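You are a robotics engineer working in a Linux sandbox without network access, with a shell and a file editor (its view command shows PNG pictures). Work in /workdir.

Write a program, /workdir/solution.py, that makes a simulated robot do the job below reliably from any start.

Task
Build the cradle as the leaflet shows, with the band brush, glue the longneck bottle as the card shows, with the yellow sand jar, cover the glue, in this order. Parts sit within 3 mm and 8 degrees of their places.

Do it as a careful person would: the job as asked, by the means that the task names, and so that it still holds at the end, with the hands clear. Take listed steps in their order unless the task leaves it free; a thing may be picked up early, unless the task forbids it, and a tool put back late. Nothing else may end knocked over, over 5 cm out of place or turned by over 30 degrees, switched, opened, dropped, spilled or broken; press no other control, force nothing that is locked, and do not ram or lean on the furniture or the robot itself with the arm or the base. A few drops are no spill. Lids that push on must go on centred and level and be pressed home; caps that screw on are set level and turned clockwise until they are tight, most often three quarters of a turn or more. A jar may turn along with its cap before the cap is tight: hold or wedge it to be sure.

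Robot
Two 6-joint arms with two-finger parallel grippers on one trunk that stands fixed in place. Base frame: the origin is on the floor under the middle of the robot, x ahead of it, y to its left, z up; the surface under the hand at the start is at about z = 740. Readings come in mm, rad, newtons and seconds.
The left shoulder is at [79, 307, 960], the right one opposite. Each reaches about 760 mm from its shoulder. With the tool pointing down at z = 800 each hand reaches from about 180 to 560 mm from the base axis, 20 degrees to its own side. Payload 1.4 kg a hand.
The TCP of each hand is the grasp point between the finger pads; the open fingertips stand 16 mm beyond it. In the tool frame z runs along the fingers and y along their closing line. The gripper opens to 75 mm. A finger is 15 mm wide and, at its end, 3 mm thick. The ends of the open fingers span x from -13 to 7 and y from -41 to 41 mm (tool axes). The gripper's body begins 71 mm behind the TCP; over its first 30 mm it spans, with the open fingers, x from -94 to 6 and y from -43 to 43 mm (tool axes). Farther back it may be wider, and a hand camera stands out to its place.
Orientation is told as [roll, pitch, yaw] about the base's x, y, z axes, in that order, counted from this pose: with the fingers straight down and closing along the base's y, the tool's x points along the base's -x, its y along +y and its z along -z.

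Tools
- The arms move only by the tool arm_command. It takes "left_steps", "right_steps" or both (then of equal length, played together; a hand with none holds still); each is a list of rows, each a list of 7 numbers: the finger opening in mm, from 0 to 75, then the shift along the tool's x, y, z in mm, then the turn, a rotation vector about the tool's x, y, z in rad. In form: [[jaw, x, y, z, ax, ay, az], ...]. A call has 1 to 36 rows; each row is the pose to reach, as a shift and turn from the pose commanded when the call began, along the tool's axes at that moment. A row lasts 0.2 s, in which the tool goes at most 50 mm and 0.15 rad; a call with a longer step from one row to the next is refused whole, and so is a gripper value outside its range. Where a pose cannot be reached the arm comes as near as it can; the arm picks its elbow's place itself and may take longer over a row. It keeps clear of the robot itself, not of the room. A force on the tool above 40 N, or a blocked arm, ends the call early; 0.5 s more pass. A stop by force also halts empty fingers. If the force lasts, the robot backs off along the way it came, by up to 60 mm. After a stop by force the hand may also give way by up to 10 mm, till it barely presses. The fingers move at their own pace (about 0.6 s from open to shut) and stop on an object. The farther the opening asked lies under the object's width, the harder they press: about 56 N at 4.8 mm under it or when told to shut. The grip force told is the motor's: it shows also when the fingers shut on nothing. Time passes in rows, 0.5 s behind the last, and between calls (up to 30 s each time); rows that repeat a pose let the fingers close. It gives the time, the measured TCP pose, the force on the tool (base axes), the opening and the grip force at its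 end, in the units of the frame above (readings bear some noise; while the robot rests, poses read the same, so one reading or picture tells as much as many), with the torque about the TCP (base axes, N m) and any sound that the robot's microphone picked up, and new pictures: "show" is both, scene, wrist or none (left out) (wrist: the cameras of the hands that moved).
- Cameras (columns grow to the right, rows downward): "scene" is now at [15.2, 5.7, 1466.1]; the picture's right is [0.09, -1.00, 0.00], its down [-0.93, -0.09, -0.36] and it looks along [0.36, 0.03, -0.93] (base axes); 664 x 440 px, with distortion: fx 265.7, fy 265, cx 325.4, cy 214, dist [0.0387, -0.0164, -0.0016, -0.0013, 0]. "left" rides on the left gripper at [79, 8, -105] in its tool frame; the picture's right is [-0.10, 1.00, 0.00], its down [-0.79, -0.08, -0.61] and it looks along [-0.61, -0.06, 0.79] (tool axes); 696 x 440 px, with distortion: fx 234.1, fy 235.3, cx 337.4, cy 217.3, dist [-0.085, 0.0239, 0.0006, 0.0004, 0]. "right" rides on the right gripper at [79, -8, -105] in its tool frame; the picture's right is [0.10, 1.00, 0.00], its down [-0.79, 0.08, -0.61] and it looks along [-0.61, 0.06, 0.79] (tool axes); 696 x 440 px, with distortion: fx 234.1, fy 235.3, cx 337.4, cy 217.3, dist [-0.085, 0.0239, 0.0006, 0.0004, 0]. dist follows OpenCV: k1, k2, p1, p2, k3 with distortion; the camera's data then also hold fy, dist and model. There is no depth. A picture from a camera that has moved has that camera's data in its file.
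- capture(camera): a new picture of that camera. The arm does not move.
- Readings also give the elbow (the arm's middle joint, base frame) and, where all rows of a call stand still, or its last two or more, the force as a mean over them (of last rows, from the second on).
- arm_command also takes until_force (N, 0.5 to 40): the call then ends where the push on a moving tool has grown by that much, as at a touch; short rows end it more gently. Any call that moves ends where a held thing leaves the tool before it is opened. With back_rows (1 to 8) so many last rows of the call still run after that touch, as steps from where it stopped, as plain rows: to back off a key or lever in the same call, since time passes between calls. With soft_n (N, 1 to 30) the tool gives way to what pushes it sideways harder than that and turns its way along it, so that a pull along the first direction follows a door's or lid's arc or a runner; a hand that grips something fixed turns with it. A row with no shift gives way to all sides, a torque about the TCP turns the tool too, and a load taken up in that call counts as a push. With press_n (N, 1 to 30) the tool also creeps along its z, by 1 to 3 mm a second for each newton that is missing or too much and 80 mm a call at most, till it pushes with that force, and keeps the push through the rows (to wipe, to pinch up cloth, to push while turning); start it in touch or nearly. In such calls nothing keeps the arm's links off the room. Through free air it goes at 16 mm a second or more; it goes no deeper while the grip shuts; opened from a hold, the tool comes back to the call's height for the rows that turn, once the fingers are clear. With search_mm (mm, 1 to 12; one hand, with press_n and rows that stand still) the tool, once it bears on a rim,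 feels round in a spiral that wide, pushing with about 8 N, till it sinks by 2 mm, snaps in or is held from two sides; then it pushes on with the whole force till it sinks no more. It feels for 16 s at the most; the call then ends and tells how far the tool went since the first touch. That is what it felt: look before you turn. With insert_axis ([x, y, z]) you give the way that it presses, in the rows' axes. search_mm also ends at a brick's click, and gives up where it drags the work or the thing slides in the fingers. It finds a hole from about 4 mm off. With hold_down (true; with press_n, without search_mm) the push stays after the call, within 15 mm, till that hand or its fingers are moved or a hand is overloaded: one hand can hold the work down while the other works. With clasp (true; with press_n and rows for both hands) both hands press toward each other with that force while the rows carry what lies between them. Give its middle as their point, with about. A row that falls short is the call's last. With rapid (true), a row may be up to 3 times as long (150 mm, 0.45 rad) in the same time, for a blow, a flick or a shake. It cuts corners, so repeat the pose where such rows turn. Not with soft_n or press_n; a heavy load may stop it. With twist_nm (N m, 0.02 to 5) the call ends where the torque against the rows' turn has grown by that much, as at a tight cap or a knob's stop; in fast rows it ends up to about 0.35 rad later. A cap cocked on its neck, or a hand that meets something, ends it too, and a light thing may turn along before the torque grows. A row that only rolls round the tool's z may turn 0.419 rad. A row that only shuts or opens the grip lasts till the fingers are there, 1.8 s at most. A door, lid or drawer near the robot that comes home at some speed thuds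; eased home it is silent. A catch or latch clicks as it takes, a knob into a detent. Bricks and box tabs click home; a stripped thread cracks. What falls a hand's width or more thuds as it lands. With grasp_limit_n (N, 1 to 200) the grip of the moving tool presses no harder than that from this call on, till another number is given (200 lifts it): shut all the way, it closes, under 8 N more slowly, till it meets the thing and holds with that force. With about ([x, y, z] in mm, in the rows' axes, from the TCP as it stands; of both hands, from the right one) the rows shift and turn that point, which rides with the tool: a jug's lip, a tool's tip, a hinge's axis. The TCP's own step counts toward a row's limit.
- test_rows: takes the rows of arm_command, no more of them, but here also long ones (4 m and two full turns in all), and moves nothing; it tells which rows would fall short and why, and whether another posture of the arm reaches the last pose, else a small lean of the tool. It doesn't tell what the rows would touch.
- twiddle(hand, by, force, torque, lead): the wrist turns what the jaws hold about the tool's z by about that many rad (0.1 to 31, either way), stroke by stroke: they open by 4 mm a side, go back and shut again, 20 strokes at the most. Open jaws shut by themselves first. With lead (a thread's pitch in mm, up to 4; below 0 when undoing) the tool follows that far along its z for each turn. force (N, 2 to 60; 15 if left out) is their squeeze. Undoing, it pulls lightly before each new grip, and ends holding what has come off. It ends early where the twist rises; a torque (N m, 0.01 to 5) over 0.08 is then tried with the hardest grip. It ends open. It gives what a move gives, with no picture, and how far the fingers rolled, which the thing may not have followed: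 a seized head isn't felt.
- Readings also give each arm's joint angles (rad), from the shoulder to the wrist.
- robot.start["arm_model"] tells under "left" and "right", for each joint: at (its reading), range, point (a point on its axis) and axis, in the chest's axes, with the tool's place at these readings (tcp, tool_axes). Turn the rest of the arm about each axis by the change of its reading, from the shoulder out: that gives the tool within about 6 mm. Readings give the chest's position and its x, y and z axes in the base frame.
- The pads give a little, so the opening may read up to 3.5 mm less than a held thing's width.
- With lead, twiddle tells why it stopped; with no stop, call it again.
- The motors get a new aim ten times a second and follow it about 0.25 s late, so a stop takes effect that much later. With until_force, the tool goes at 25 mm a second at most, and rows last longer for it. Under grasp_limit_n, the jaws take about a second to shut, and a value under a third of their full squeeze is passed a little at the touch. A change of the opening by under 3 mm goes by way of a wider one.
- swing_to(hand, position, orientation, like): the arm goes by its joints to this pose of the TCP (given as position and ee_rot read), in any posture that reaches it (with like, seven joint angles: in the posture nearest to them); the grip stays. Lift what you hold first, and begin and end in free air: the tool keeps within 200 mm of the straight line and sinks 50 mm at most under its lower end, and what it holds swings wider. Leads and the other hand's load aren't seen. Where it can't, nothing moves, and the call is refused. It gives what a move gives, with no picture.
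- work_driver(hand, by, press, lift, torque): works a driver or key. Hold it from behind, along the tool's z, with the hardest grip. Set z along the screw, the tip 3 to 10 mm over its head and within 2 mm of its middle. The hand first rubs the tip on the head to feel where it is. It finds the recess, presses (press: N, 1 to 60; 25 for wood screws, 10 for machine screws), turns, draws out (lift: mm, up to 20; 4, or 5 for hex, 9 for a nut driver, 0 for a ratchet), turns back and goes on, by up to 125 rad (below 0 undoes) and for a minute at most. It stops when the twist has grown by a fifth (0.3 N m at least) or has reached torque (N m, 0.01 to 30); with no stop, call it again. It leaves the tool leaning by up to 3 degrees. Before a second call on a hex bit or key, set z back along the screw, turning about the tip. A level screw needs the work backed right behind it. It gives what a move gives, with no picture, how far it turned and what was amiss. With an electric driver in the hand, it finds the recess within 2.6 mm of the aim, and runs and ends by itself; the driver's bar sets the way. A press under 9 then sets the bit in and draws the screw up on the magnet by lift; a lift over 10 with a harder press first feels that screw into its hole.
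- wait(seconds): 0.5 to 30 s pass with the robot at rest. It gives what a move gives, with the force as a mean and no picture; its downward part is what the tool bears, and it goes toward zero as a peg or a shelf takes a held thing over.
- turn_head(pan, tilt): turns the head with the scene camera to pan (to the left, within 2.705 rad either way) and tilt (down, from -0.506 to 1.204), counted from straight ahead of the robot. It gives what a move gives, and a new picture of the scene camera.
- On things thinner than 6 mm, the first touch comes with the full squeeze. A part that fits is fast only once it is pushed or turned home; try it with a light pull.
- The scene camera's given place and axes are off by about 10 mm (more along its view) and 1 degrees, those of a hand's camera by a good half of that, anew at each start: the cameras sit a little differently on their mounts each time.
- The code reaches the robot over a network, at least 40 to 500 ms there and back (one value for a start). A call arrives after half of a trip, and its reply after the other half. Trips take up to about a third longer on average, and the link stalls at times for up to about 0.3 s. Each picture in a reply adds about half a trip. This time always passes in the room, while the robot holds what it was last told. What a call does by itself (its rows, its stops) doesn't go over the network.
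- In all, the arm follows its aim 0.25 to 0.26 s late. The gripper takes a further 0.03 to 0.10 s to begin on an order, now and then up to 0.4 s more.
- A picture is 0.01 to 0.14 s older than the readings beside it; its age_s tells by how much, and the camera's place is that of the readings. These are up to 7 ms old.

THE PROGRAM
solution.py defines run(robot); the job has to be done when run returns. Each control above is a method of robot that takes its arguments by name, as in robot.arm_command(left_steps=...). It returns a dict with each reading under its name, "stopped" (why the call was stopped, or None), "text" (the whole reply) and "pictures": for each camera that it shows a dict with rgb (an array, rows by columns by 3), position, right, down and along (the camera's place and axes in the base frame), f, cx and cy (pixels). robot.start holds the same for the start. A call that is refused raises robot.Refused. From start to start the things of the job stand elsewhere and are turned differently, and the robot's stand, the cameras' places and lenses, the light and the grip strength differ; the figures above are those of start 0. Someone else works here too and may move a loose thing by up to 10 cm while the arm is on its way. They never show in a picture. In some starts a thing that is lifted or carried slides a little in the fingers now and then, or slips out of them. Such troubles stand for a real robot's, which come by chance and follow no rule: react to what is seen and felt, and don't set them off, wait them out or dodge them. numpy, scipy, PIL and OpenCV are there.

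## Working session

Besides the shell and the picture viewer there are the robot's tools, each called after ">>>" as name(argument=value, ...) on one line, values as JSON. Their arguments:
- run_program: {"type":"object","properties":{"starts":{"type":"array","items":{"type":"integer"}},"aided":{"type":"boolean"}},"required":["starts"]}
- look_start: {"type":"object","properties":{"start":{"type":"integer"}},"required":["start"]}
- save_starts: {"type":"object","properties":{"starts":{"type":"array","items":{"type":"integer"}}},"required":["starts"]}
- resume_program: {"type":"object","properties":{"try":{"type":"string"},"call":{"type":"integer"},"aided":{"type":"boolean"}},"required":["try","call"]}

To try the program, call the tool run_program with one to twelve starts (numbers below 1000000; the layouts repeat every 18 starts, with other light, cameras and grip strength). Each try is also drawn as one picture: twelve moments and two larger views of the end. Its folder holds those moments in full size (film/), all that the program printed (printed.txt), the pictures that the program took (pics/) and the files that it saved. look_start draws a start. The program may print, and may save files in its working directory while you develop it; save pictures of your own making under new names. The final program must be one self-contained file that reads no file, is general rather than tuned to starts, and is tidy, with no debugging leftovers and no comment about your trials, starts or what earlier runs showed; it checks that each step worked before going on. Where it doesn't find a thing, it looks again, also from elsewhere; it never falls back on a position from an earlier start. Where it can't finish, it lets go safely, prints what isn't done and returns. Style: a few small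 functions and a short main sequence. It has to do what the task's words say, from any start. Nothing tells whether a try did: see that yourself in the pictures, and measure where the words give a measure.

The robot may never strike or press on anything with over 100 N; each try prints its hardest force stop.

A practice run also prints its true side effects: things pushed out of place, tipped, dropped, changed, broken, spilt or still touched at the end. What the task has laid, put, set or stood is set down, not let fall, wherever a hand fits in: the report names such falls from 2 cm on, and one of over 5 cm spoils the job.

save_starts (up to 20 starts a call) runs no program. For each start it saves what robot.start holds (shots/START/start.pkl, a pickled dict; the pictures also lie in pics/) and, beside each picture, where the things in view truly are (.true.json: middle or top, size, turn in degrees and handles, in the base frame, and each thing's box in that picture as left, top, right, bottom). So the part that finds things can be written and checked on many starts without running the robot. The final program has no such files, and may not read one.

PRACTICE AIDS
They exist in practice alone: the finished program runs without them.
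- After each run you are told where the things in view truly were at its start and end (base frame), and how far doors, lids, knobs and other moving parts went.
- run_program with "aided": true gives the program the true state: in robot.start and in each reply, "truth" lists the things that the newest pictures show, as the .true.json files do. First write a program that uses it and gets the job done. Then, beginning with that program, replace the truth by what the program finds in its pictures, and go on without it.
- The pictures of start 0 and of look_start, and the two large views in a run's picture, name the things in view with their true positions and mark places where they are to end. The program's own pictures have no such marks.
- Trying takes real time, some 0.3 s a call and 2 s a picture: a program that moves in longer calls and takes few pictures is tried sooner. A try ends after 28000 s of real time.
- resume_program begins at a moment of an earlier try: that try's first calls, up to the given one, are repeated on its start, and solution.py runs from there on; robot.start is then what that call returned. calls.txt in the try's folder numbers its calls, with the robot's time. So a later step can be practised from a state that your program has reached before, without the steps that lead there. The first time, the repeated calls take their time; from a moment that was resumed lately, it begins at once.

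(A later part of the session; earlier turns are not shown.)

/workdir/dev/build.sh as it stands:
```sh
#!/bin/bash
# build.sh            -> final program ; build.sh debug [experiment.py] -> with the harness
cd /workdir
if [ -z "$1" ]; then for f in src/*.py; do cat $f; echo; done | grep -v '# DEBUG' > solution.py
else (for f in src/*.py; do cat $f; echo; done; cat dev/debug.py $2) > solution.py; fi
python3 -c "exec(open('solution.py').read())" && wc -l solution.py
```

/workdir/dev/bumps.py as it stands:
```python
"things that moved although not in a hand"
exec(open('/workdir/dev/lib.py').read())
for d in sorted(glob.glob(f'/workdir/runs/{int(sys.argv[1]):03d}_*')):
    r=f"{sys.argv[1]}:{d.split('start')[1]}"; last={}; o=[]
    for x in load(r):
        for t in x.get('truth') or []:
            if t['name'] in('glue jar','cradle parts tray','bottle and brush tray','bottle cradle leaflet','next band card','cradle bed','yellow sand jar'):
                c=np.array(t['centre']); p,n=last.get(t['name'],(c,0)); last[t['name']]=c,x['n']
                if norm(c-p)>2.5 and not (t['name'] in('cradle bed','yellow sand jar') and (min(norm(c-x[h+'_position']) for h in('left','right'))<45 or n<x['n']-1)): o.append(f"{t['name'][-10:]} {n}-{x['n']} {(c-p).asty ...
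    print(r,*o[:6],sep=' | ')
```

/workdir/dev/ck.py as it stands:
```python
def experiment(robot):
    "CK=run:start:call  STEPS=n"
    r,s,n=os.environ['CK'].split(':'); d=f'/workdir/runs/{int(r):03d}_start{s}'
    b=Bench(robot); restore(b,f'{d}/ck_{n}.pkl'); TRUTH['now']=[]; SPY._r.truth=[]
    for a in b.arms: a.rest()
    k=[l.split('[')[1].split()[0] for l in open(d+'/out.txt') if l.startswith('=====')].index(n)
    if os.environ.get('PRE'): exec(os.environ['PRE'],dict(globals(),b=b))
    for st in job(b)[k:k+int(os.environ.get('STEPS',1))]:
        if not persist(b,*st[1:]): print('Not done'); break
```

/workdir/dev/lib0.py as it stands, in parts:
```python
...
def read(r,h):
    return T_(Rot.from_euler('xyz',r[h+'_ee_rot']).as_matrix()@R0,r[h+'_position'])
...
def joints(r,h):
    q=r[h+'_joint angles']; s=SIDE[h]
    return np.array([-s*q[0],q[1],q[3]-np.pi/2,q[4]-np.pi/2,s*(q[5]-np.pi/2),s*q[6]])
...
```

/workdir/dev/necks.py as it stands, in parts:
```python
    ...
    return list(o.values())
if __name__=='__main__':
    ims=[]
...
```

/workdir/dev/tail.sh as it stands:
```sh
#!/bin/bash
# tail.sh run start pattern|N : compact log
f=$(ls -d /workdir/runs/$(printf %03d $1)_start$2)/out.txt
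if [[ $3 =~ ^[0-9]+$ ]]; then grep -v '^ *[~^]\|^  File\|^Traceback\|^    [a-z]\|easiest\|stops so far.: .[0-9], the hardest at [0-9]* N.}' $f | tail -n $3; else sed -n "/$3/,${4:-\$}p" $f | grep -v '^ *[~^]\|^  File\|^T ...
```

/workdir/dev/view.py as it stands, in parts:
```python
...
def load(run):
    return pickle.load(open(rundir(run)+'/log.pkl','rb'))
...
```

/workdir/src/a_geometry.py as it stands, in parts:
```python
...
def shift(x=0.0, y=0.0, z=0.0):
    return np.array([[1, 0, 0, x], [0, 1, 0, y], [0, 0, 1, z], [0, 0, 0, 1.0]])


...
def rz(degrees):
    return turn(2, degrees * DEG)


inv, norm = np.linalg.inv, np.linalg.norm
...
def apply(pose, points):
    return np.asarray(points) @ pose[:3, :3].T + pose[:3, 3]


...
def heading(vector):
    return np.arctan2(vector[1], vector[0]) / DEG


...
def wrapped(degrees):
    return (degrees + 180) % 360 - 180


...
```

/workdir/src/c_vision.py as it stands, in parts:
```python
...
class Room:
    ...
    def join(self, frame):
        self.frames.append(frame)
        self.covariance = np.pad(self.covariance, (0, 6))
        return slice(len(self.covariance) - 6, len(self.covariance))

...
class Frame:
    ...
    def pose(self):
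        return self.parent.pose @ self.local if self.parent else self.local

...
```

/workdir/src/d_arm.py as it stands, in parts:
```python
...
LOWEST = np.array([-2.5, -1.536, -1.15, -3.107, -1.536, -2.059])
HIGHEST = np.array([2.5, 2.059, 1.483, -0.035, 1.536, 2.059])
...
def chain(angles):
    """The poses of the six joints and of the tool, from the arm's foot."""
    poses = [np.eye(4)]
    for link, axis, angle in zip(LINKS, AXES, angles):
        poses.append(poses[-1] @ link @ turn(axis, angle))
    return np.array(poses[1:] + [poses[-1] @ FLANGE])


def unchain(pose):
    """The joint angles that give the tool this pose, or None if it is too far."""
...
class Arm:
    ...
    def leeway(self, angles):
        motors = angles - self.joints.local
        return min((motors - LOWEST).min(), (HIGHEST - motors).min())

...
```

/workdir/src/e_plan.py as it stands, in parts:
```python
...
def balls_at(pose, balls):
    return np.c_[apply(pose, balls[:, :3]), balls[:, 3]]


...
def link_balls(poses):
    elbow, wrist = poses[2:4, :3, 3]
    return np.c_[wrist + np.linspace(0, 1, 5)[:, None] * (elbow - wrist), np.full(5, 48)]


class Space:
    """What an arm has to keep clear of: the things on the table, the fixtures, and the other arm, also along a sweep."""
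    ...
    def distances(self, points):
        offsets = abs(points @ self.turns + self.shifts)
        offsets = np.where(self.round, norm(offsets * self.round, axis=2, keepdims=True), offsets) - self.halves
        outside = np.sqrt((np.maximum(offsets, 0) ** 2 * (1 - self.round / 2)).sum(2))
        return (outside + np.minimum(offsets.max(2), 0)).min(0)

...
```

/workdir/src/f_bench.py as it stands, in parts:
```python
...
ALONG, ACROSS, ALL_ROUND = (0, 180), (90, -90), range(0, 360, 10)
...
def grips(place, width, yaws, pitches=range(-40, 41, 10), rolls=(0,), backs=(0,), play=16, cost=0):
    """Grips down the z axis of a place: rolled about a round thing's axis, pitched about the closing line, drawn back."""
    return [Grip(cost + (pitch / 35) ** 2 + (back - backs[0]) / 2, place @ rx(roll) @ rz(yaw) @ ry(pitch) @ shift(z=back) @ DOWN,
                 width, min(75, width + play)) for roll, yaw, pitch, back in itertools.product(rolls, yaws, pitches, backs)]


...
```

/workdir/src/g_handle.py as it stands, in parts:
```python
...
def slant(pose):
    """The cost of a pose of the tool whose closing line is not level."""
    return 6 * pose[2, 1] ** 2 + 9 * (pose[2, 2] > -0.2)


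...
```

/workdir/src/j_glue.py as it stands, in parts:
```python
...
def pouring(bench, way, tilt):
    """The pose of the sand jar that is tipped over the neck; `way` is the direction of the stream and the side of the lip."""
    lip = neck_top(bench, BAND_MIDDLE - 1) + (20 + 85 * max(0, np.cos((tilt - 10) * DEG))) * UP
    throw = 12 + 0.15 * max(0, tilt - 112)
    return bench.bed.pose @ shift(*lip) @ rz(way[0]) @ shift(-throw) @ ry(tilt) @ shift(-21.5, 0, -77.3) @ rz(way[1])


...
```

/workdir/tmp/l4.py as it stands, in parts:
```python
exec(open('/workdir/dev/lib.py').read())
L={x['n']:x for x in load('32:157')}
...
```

View /workdir/tmp/v.png

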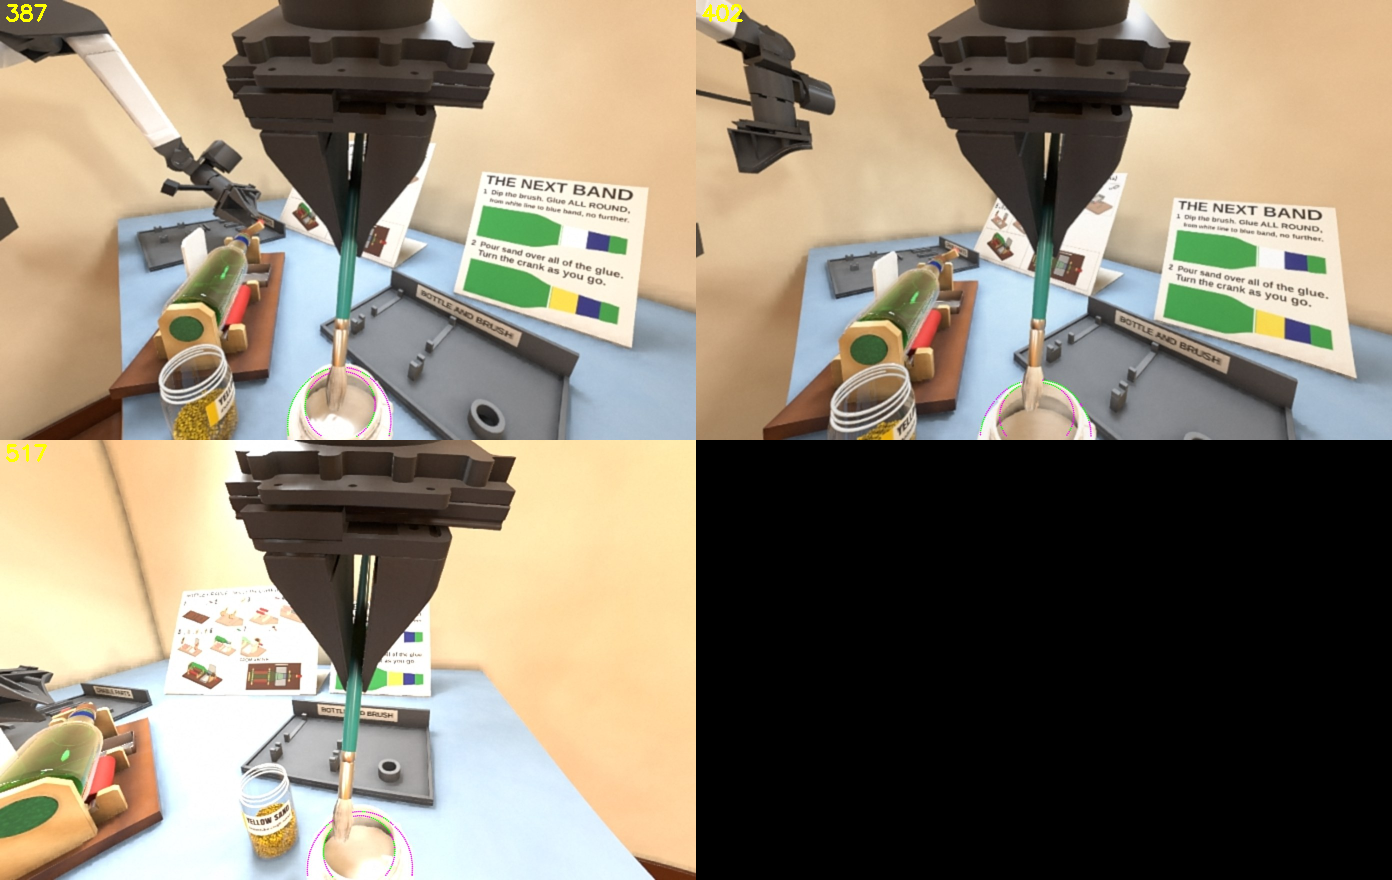

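```bash
cd /workdir && for s in 165 167; do echo "## $s"; dev/tail.sh 32 $s "= pour_sand" | grep "^ sand\|^ way\|^ costs\|^ jar\|Trouble\|grip\|aside\|stopped" | sed 's/\(\.[0-9]\)[0-9]*/\1/g' | cut -c1-130; grep "easiest pour" runs/032_start$s/out.txt; done; for s in 156 158 159 161 164 169 170 172; do echo "## $s" $(grep -h "easiest pour\|   way" runs/032_start$s/out.txt) $(dev/tail.sh 32 $s "= pour_sand" | grep "^ sand\|^ jar" | sed 's/\(\.[0-9][0-9]\)[0-9]*/\1/g' | sed -n '1p;2p;3p;$p'); done; grep -h "=====" runs/032_start159/out.txt | tail -4; python3 dev/bumps.py 32 2>/dev/null | cut -c1-170 | head -20
```

```text
## 165
 costs {(-0.7): (7.0), (-0.6): (1.0)} 3.6
 grip right sand jar 45.6 [0 0 57.] [0.5 -0.3 -0.7] [0.6 -0.3 0.6]
 way (-120, 50)
 jar [1.0 -0.2 55.2 153.4 -40.1 56.5]
 sand 112.4 0.0 [0.9 -0.2 55.2]
 sand 113.8 0.0 [0.9 -0.2 55.2]
 sand 115.3 0.2 [0.9 -0.2 55.2]
 sand 117.0 0.5 [1.0 -0.5 58.7]
Trouble: the right arm fell short
Trouble: found no way to pour the sand
Trouble: found no way to pour the sand
 costs {(-0.7): (7.1), (-0.6): (1.0)} 3.6
 grip right sand jar 45.6 [0 0 57.] [0.5 -0.3 -0.7] [0.6 -0.3 0.6]
 way (-120, 50)
 jar [1.8 -1.0 54.2 153.4 -41.3 59.5]
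 sand 120.7 0.6 [1.8 -1.0 54.3]
Trouble: the right arm fell short
  easiest pour the sand 8.82
  easiest pour the sand 8.64
## 167
 costs {(-0.7): (3.5), (-0.6): (0.7)} 7.1
 grip right sand jar 45.6 [0 0 57.] [-0.3 -0.5 -0.7] [-0.3 -0.6 0.6]
 way (90, 90)
 jar [0.2 0.5 61.6 71 -122.8 26.5]
 sand 112.4 0.0 [0.2 0.5 61.7]
 sand 113.8 0.0 [-0.4 -0.3 63.0]
 sand 115.2 0.0 [-0.5 -0.2 63.1]
 sand 116.6 0.2 [-0.4 -0.1 63.0]
 sand 118.1 0.4 [-0.5 -0.1 63.0]
 sand 119.8 0.5 [-0.5 -0.1 63.0]
 sand 121.6 0.6 [-0.5 -0.1 63.0]
 sand 123.7 0.6 [-0.5 -0.0 63.1 ]
 sand 126.0 0.6 [-0.5 -0.0 63.1]
 sand 128.4 0.6 [-0.5 0 63.2]
Trouble: a place is out of the right arm's reach
Trouble: found no way to pour the sand
Trouble: found no way to pour the sand
 costs {(-0.7): (3.5), (-0.6): (0.8)} 4.7
 grip right sand jar 45.6 [0 0 57.] [-0.4 -0.5 -0.7] [-0.4 -0.5 0.6]
 way (90, 110)
 jar [-0.9 -0.7 54.6 59.4 -126.1 21.8]
Trouble: a place is out of the right arm's reach
  easiest pour the sand 4.62
  easiest pour the sand 5.23
## 156 easiest pour the sand 4.49 way (90, 290) jar [1.61 0.98 55.75 -148.11 -39.73 -68.65] sand 112.4 0.06 [1.87 1.16 55.47] sand 113.94 0.17 [1.98 1.24 55.3 ] sand 127.01 0.68 [2.12 1.29 54.87]
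## 158 easiest pour the sand 3.09 way (90, 280) jar [0.76 0.95 59.29 -134.03 -62.32 -61.14] sand 112.4 0.00 [0.91 1.14 59.32] sand 113.80 0.04 [0.93 1.16 59.32] sand 129.81 0.69 [0.86 0.87 60.24]
## 159
## 161 easiest pour the sand 3.11 way (90, 130) jar [7.97 3.38 59.79 22.58 -130.31 13.14] sand 112.4 0.00 [7.88 3.32 59.8 ] sand 113.80 0.02 [7.85 3.28 59.84] sand 129.81 0.71 [7.62 2.79 59.47]
## 164 easiest pour the sand 3.48 way (105, 0) jar [1.67 -0.81 54.51 153.24 -26.77 71.47] sand 112.4 0 [2.04 -0.94 54.44] sand 113.80 0 [2.09 -0.94 54.57] sand 129.81 0.75 [0.17 -0.22 56.39]
## 169 easiest pour the sand 4.08 way (90, 30) jar [-0.37 -0.47 57.1 130.4 -74.48 51.6 ] sand 112.4 0.02 [-0.28 -0.64 57.08] sand 113.80 0.13 [-0.29 -0.66 57.09] sand 128.41 0.71 [-0.2 -0.74 57.05]
## 170 easiest pour the sand 3.04 way (90, 130) jar [4.2 1.95 59.09 36.31 -127.89 12.99] sand 112.4 0.18 [3.84 1.8 58.73] sand 113.94 0.23 [3.78 1.8 58.62] sand 127.01 0.79 [3.57 1.91 58.41]
## 172 easiest pour the sand 4.25 way (90, 210) jar [0.31 -0.1 56.64 -77.42 -111.41 -35.88] sand 112.4 0.13 [0.23 0.09 56.38] sand 113.94 0.20 [0.06 -0.02 60.8 ] sand 127.01 0.76 [-0.08 0.03 62.41]
===== set_crank  [475 t=1151] cpu 138 wall 26.5
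===== free_jar  [533 t=1271] cpu 154 wall 32.3
===== glue_band  [555 t=1323] cpu 158 wall 34.7
===== pour_sand  [891 t=2103] cpu 199 wall 100.0
32:156
32:157 | glue jar 483-484 [22  1  6] right glue_part/dip/slide | glue jar 487-488 [-22  -2  -7] right persist/get_clear/slide | glue jar 492-493 [22  1  7] right glue_par
32:158 | w sand jar 656-657 [-5 -1  0] None 
32:159 | parts tray 891-892 [2 5 0] left free_jar/park/travel
32:160 | cradle bed 31-32 [-3 -5  0] right pick_up/grasp/travel | cradle bed 32-33 [-37 -59   0] right grasp/look/look
32:161
32:164 | cradle bed 213-214 [ 0 -5  0] left set_part/sink/press
32:165
32:167
32:169
32:170 | parts tray 720-721 [1 7 0] left free_jar/park/travel | glue jar 725-726 [7 3 0] right pick_jar/grasp/slide
32:172 | w sand jar 764-765 [-4 -2  0] right release/let_go/slide
```

```bash
cd /workdir && grep -h "= pour_sand" runs/032_start16[57]/out.txt; cat > dev/why.py <<'EOF'
def why(sp,pose,m=0.04):
    arm=sp.arm; a=unchain(inv(arm.foot.pose) @ pose @ inv(arm.tool.local))
    if a is None: return 'far'
    q=a-arm.joints.local
    if arm.leeway(a)<m: j=np.minimum(q-LOWEST,HIGHEST-q).argmin(); return f'j{j}={q[j]:.2f}'
    poses = sp.arm.foot.pose @ chain(a); balls = np.r_[link_balls(poses), balls_at(poses[-1], sp.balls)]
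    apart = norm(balls[:, None, :3] - sp.others[:, :3], axis=2) - sp.others[:, 3] - sp.margins
    d=sp.distances(balls[:, :3])-balls[:,3]
    o=dict(sh=norm((poses[4] - poses[0])[:2, 3]) - 95,up=norm(balls[5:, None, :3] - np.linspace(*poses[1:3, :3, 3], 6), axis=2).min() - 75,other=(apart.min(1)-balls[:,3]).min(),thing=d.min())
    return ' '.join(f'{k}{v:.0f}'+(f'#{d.argmin()}' if k=='thing' else '') for k,v in o.items() if v<0) or f'ok({arm.leeway(a):.2f},{min(o.values()):.0f})'
EOF
cat > tmp/w1.py <<'EOF'
exec(open('/workdir/dev/why.py').read())
print('bed',b.bed.place,heading(b.bed.pose[:,0]),b.right.joints.local)
g=shift(z=float(os.environ['Z'])-57)@b.sand_jar.grips[1].pose; sp=Space(b.right,[b.sand_jar],46,b.left.sweep)
for w0 in (-120,-90,-60,60,75,90,105,120,135):
    R=[]
    for w1 in ALL_ROUND:
        if slant(pouring(b,(w0,w1),90)@g)<6: R.append((w1,[why(sp,pouring(b,(w0,w1),t)@g) for t in (130,100,60,25)]))
    R.sort(key=lambda r:sum(not x.startswith('ok') for x in r[1]))
    for r in R[:2]: print(w0,r[0],round(slant(pouring(b,(w0,r[0]),90)@g),1),*r[1])
sys.stdout.flush(); os._exit(0)
EOF
dev/build.sh debug dev/ck.py; for x in "165 57" "167 63"; do set -- $x; n=$(grep -h "= pour_sand" runs/032_start$1/out.txt | sed 's/.*\[\([0-9]*\) .*/\1/'); Z=$2 CK=32:$1:$n PRE="exec(open('/workdir/tmp/w1.py').read(),globals())" python3 dev/fake.py 0 | tail -n +3; done
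```

```text
===== pour_sand  [537 t=1149] cpu 105 wall 49.6
===== pour_sand  [603 t=1216] cpu 107 wall 55.4
2244 solution.py
bed [334.08  55.2  755.94] 65.18518549445879 [-0.01  0.01  0.02  0.    0.03  0.02]
-120 210 1.5 ok(0.40,18) ok(0.86,16) ok(0.70,6) ok(0.43,1)
-120 220 2.5 ok(0.13,12) ok(0.88,15) ok(0.60,5) ok(0.52,4)
-90 190 0.2 far j5=2.06 ok(0.33,15) ok(0.45,20)
-90 200 0.7 far j5=2.05 ok(0.23,23) ok(0.29,26)
-60 160 0.7 far far far ok(0.21,14)
-60 170 0.2 far far j3=0.12 ok(0.23,32)
60 170 0.2 far j5=-2.27 ok(0.15,24) ok(0.28,59)
60 180 0.0 far far ok(0.10,19) ok(0.31,57)
75 150 1.5 ok(0.05,18) ok(0.24,18) ok(0.23,47) ok(0.21,52)
75 140 2.5 ok(0.09,6) ok(0.30,15) ok(0.13,48) j5=-2.04
90 150 1.5 ok(0.27,17) ok(0.66,21) ok(0.51,37) ok(0.51,39)
90 160 0.7 ok(0.17,21) ok(0.63,22) ok(0.61,31) ok(0.28,38)
105 150 1.5 ok(0.37,8) ok(0.94,25) ok(0.78,26) ok(0.24,27)
105 120 4.5 j3=-3.41 ok(0.44,3) ok(0.42,31) ok(0.22,32)
120 140 2.5 ok(0.05,8) ok(0.84,24) ok(0.91,17) ok(0.15,16)
120 110 5.3 j3=-3.56 ok(0.18,1) ok(0.48,19) ok(0.30,20)
135 110 5.3 j3=-3.50 ok(0.27,9) ok(0.69,7) ok(0.62,6)
135 120 4.5 j3=-3.36 ok(0.52,17) ok(0.87,7) ok(0.43,6)
bed [379.2   18.14 755.99] 53.466040481411596 [ 0.    0.01  0.01 -0.03 -0.03  0.03]
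-120 210 1.5 ok(0.45,13) ok(0.83,23) ok(0.72,1) other-26
-120 220 2.5 ok(0.20,7) ok(0.90,21) ok(0.62,5) other-0
-90 200 0.7 far ok(0.07,20) ok(0.26,22) ok(0.32,24)
-90 210 1.5 j5=2.65 ok(0.10,17) ok(0.16,26) ok(0.13,26)
-60 170 0.2 far far far ok(0.26,21)
-60 180 0.0 far far j5=2.16 ok(0.07,43)
60 170 0.2 far far ok(0.09,16) ok(0.21,54)
60 180 0.0 far far j3=0.01 ok(0.25,52)
75 140 2.5 ok(0.11,11) ok(0.24,12) ok(0.08,37) j5=-2.10
75 150 1.5 j5=-2.10 ok(0.17,14) ok(0.18,34) ok(0.15,47)
90 140 2.5 ok(0.33,8) ok(0.64,15) ok(0.36,37) ok(0.26,37)
90 150 1.5 ok(0.29,15) ok(0.61,17) ok(0.46,33) ok(0.45,35)
105 140 2.5 ok(0.18,5) ok(0.91,17) ok(0.62,25) ok(0.52,24)
105 150 1.5 ok(0.43,14) ok(0.92,21) ok(0.72,23) ok(0.16,23)
120 120 4.5 j3=-3.34 ok(0.49,5) ok(0.60,15) ok(0.46,14)
120 130 3.5 j3=-3.18 ok(0.75,14) ok(0.74,15) ok(0.48,13)
135 110 5.3 j3=-3.44 ok(0.32,5) ok(0.65,6) ok(0.56,3)
135 120 4.5 j3=-3.30 ok(0.56,13) ok(0.83,7) ok(0.39,3)
```

```bash
cd /workdir && cat > dev/before.sh <<'EOF'
#!/bin/bash
# before.sh run start call N : N lines before the trouble at that call
/workdir/dev/tail.sh $1 $2 99999 | grep -B$4 "^ at .* call $3\$" | grep -v "^ at\|agreement" | cut -c1-${5:-125}
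EOF
chmod +x dev/before.sh; for x in "161 160" "164 165" "170 170"; do echo "## $x"; dev/before.sh 32 $x 19; done
```

```text
## 161 160
 fit103 [136] bed+cheek 6 0.64 [17.9 8.2 14.2 0.1 -1.2 0.3] T [-4.5 -1.2 0 ]
 fit104 [136] leaflet 1 0.99 [-0.7 -0.3 2.9 -0.1 -0.4 0 ] T 
 fit105 [136] card 1 0.99 [-0.1 0.2 0.3 0 0.1 0 ] T 
 fit106 [138] roller+guard 5 0.91 [1.5 -0.2 -0.5 0 -0.2 -0.1] T [0.7 -0.8 0 ]
 fit107 [138] roller 1 0.97 [0 0 0 0 0 0.1] T [0.7 -0.8 0 ]
 grip left roller 22 [0 0 3.] [0 0 -1.] [1 0 -0.]
 fit108 [140] roller 1 0.87 [1.5 0.3 0.1 0 0 -0.1] T [0.7 -0.7 0 ]
 fit109 [142] roller 1 0.86 [0.8 -0.8 0.3 0 0 0 ] T [0.7 -0.7 0 ]
 fit110 [150] bed+cheek 4 0.84 [-0.8 0.5 0.5 0.2 0 0.1] T [-4.3 -1.1 0 ]
 fit111 [150] bed+cheek 4 0.70 [0.4 1.2 -0.3 0 0 0 ] T [-4.1 -1.3 0 ]
 fit112 [150] roller 1 0.81 [0.3 -0.4 0.1 0 0 -0.2] T [-3.5 -1.5 -0.3]
 fit113 [150] roller 1 0.82 [0 0 0.1 0 0 0 ] T [-3.5 -1.6 -0.4]
 fit114 [153] bed+cheek 4 0.80 [-0.1 -1.1 1 0 0 0 ] T [-4.3 -1.1 0 ]
 fit115 [153] bed+cheek 4 0.67 [0.1 0.5 0.2 0 0 0 ] T [-4.2 -1.2 0 ]
 fit116 [153] roller 1 0.81 [0 0 -0.1 0 0.1 0 ] T [-3.9 -1.8 0.4]
 fit117 [153] roller 1 0.74 [0 0 -0.1 0 0 0 ] T [-3.9 -1.8 0.4]
 trim [0.18 -0.16 0.08 0.47 0.43 0.35]
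 down [0.07 -9.05 7.15 -1.77 -0.11 0.06]
Trouble: the roller did not go home
## 164 165
 fit144 [145] bed+cheek 6 0.64 [10.4 16.4 5.3 1.3 -0.9 0.2] T [3.8 -5.1 0 ]
 fit145 [145] leaflet 1 0.99 [-0.8 0.2 2.4 0 -0.3 0.3] T 
 fit146 [145] card 1 0.98 [0.1 0.4 1.5 -0.1 0.1 0 ] T 
 fit147 [147] roller+guard 5 0.83 [0.7 0.9 0 0 -0.1 -0.2] T [8.8 -1.6 0 ]
 fit148 [147] roller 1 0.89 [-0.1 0 0.1 0 -0.1 0 ] T [8.8 -1.7 -0.1]
 grip left roller 22 [0 0 3.] [0 0 -1.] [1 0 -0.]
 fit149 [149] roller 1 0.87 [0.1 -0.6 0.4 -0.1 -0.1 0.1] T [8.8 -1.6 -0.1]
 fit150 [151] roller 1 0.88 [1.2 0.1 0.3 0 -0.2 -0.1] T [8.7 -1.6 -0.2]
 fit151 [158] bed+cheek 4 0.79 [0.2 0.7 0.4 0.2 -0.1 0.2] T [3.9 -5.1 0 ]
 fit152 [158] bed+cheek 4 0.69 [1.2 0.5 0.7 0 -0.2 0 ] T [3.9 -5.2 0 ]
 fit153 [158] roller 1 0.75 [0.3 0.4 0 0 0 -0.3] T [4.3 -5.2 0 ]
 fit154 [158] roller 1 0.82 [0 0 0.1 0 0 0 ] T [4.3 -5.2 -0.1]
 fit155 [161] bed+cheek 4 0.77 [0.2 -0.4 0.4 0.1 0 0.1] T [3.8 -5.2 0 ]
 fit156 [161] bed+cheek 4 0.72 [0.1 -0.1 -0.2 0 0 -0.1] T [3.8 -5.2 0 ]
 fit157 [161] roller 1 0.74 [0 0 0 0 0 -0.] T [3.9 -5 -0.4]
 fit158 [161] roller 1 0.79 [0 0 0 0 0.1 0 ] T [3.9 -5 -0.4]
 trim [-0.18 0 -0.17 0.42 0.32 0 ]
 down [0.17 -7.93 7.12 -1.49 -0.18 0.07]
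Trouble: the roller did not go home
## 170 170
 fit111 [145] bed+cheek 5 0.67 [-2.8 -0.9 -5.5 0.3 0 -0.5] T [-1.7 -0.2 0 ]
 fit112 [145] leaflet 1 0.99 [-0.7 0 2.3 0 -0.3 0 ] T 
 fit113 [145] card 1 0.96 [-1 0.1 0.9 -0.1 0.2 0 ] T 
 fit114 [147] roller+roller 6 0.77 [-0.6 -0.2 -0.2 -0.1 0.2 0.1] T [0 1.5 0 ]
 fit115 [147] roller 1 0.83 [0 0 0 0 0.1 -0.1] T [0 1.5 0.1]
 grip left roller 22 [0.78 0 2.9 ] [-0.26 0 -0.97] [0.97 0 -0.26]
 fit116 [149] roller 1 0.86 [-0.5 0.5 0.1 0 -0.2 0.1] T [-0.1 1.4 0.1]
 fit117 [151] roller 1 0.83 [0.3 0.1 0.1 0 -0.2 0 ] T [-0.1 1.5 0.1]
 fit118 [158] bed+cheek 3 0.80 [-0.9 0.4 0.4 0 0.1 -0.1] T [-1.7 -0.1 0 ]
 fit119 [158] bed+cheek 3 0.71 [0 0.7 -0.7 -0.1 -0.1 0 ] T [-1.5 -0.2 0 ]
 fit120 [158] roller 1 0.85 [0.3 0.1 0.1 0 0 0.2] T [-1.1 0.6 -0.6]
 fit121 [158] roller 1 0.64 [0 0 -0.1 0 -0.1 0 ] T [-1.2 0.6 -0.5]
 fit122 [161] bed+cheek 3 0.83 [0.6 -0.1 -0.6 0 -0.1 0 ] T [-1.6 -0.3 0 ]
 fit123 [161] bed+cheek 3 0.68 [0.4 0.3 0 0 -0.1 0 ] T [-1.6 -0.4 0 ]
 fit124 [161] roller 1 0.85 [0.1 0 0.1 -0.1 0 0 ] T [-0.8 -0.1 -0.3]
 fit125 [161] roller 1 0.58 [0.1 0 0.2 0 0 0 ] T [-0.8 -0.3 -0.5]
 trim [-0.1 0.66 1.71 -0.1 0.23 -0.11]
 down [-0.61 -4.18 12.32 -0.23 0.33 0.09]
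Trouble: the roller did not go home
```

```bash
cd /workdir && cat > dev/trk.py <<'EOF'
"trk.py run:start name from to : true place of a thing in the bed's axes, call by call"
exec(open('/workdir/dev/lib.py').read())
def track(r,name,a,b,seat=None):
    o=[]
    for x in load(r):
        if a<=x['n']<=b and x.get('truth'):
            B=[t for t in x['truth'] if t['name']=='cradle bed']; T=[t for t in x['truth'] if name in t['name']]
            if not B or not T or 'tool' not in x: continue
            P=inv(shift(*B[0]['centre'][:2],756)@rz(B[0]['yaw'])); t=max(T,key=lambda t:t['centre'][2]-norm(np.subtract(t['centre'],B[0]['centre']))/20)
            s=f"{x['caller'][-3]}/{x['caller'][-2]} {apply(P,t['centre']).round(1).tolist()} y{wrapped(2*(t['yaw']-B[0]['yaw']))/2:.0f}"
            if not o or o[-1].split(' ',2)[2]!=s.split(' ',1)[1]: o.append(f"{x['n']} "+s)
    return o
if __name__=='__main__':
    for a in sys.argv[1:]:
        r,name,i,j=a.split(','); print(r,' | '.join(track(r,name,int(i),int(j))))
EOF
python3 dev/trk.py 32:161,rubber,152,160 32:164,rubber,160,165 32:170,rubber,160,170 32:156,rubber,160,174 32:159,rubber,246,260; for x in "156 174" "159 260"; do echo "## $x"; dev/before.sh 32 $x 12; done
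```

```text
32:161 152 look/look [-72.1, 22.8, 45.0] y62 | 154 lay/trim [-70.9, 24.6, 45.0] y61 | 155 lay/trim [-70.0, 25.1, 45.0] y86 | 156 lay/trim [-70.9, 24.6, 45.0] y73 | 157 lay/slide [-69.9, 22.9, 35.0] y80 | 158 lay/trim [-71.3, 23.3, 35.0] y45 | 159 lay/slide [-70.2, 14.8, 27.0] y-89 | 160 set_part/lay [-70.6, 13.4, 27.0] y-90
32:164 160 look/look [-70.7, 24.0, 45.0] y-75 | 162 lay/slide [-70.7, 22.6, 35.0] y-73 | 163 lay/trim [-71.4, 23.3, 35.0] y-70 | 164 lay/slide [-70.0, 16.3, 28.0] y-64 | 165 set_part/lay [-70.7, 15.6, 27.0] y-78
32:170 160 look/look [-67.5, -20.0, 42.0] y-89 | 162 lay/trim [-72.3, -23.7, 44.0] y87 | 163 lay/trim [-71.4, -23.3, 43.0] y88 | 164 lay/trim [-70.1, -21.4, 42.0] y89 | 165 lay/slide [-72.3, -23.7, 39.0] y87 | 166 trim/slide [-72.3, -23.7, 40.0] y88 | 167 trim/slide [-73.2, -24.2, 37.0] y85 | 168 lay/trim [-71.0, -21.9, 36.0] y85 | 169 lay/slide [-71.9, -22.4, 35.0] y84 | 170 set_part/lay [-71.9, -22.4, 33.0] y76
32:156 160 look/look [-70.5, -25.9, 56.0] y87 | 162 lay/slide [-69.1, -24.2, 45.0] y88 | 163 look/look [-70.0, -24.6, 45.0] y88 | 165 lay/trim [-71.8, -23.2, 44.0] y86 | 166 lay/slide [-69.9, -22.4, 34.0] y87 | 167 lay/trim [-71.8, -23.2, 33.0] y86 | 168 lay/trim [-71.8, -23.2, 33.0] y85 | 169 lay/slide [-70.0, -24.6, 20.0] y88 | 171 set_part/release [-70.0, -24.6, 20.0] y-90
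32:159 246 look/look [-71.1, 25.1, 43.0] y-90 | 248 trim/slide [-72.3, 23.2, 47.0] y88 | 249 lay/trim [-70.6, 24.3, 48.0] y-89 | 250 lay/trim [-71.1, 25.1, 47.0] y-90 | 251 lay/slide [-68.9, 25.3, 33.0] y88 | 252 lay/trim [-69.7, 24.8, 33.0] y88 | 255 lay/slide [-70.1, 23.4, 20.0] y-90
## 156 174
 fit129 [164] bed+cheek 3 0.68 [-0.4 -0.1 -0.7 -0.1 0 -0.1] T [1.5 2 0 ]
 fit130 [164] roller 1 0.84 [0.1 0 0.1 0 0 0 ] T [1.5 1.4 -0.8]
 fit131 [164] roller 1 0.73 [-0.1 0.1 -0.3 0.1 0.1 0 ] T [1.5 1.5 -0.6]
 trim [-0.49 0.64 -0.9 0.21 0.88 0.24]
 down [0.81 -0.84 1.44 0.15 0.03 0.19]
 fit132 [174] bed+cheek 4 0.63 [0.7 -0.1 0.3 0 -0.1 0 ] T [1.4 1.8 0 ]
 fit133 [174] bed+cheek 4 0.80 [-0.9 -0.5 -0.2 0.1 0 0 ] T [1.4 2.1 0 ]
 fit134 [174] roller 1 0.40 [0.2 -0.1 0.5 -0.1 0.1 0.1] T [2.8 2.6 -0.1]
 fit135 [174] roller 1 0.80 [0.5 -0.3 0.1 0 -0.1 -0.1] T [2.3 2.3 -0.3]
 fit136 [174] roller 1 0.89 [2.7 -5 -17.4 6.4 -0.1 2.6] T [-8 4.7 14.9]
 fit137 [174] roller 1 0.38 [4.5 7.7 -3.3 -0.6 -0.9 -2.5] T [-3.5 -2 19.9]
Trouble: the roller is not where it should be
## 159 260
 fit196 [247] roller 1 0.70 [0 0 -0.1 0 -0.1 0 ] T [1.7 1.5 -0.3]
 trim [-0.65 -1.16 -0.99 -0.22 -0.21 0.07]
 down [-0.03 0.71 0.38 0.23 0.1 -0.07]
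 fit197 [260] bed+cheek 5 0.76 [-0.1 -0.5 -0.1 0 0 0 ] T [1.4 2.5 0 ]
 fit198 [260] bed+cheek 5 0.77 [-0.6 -0.8 0.8 0 0.1 -0.1] T [1.4 2.7 0 ]
 fit199 [260] roller 1 0.59 [-0.4 -0.8 2.4 -0.1 -0.3 -0.1] T [3.7 1.7 -1.8]
 fit200 [260] roller 1 0.70 [0 0.9 0.3 -0.3 -0.2 0.3] T [3 2.1 -2.3]
 fit201 [260] roller 1 0.64 [-1.6 -0.9 2.7 0.1 0.2 0.1] T [3.2 0.6 -2.1]
 fit202 [260] roller 1 0.70 [0.9 1.1 0.6 1.3 0 0.1] T [2.9 1.8 -2.9]
 fit203 [260] roller 1 0.86 [-1.4 0 0.7 0.5 0.5 0.2] T [2.2 1.5 -0.3]
 fit204 [260] roller 1 0.51 [-0.6 0.1 1.9 -2.2 1.7 -0.1] T [2.1 0.8 -2.1]
Trouble: the roller is not where it should be
```

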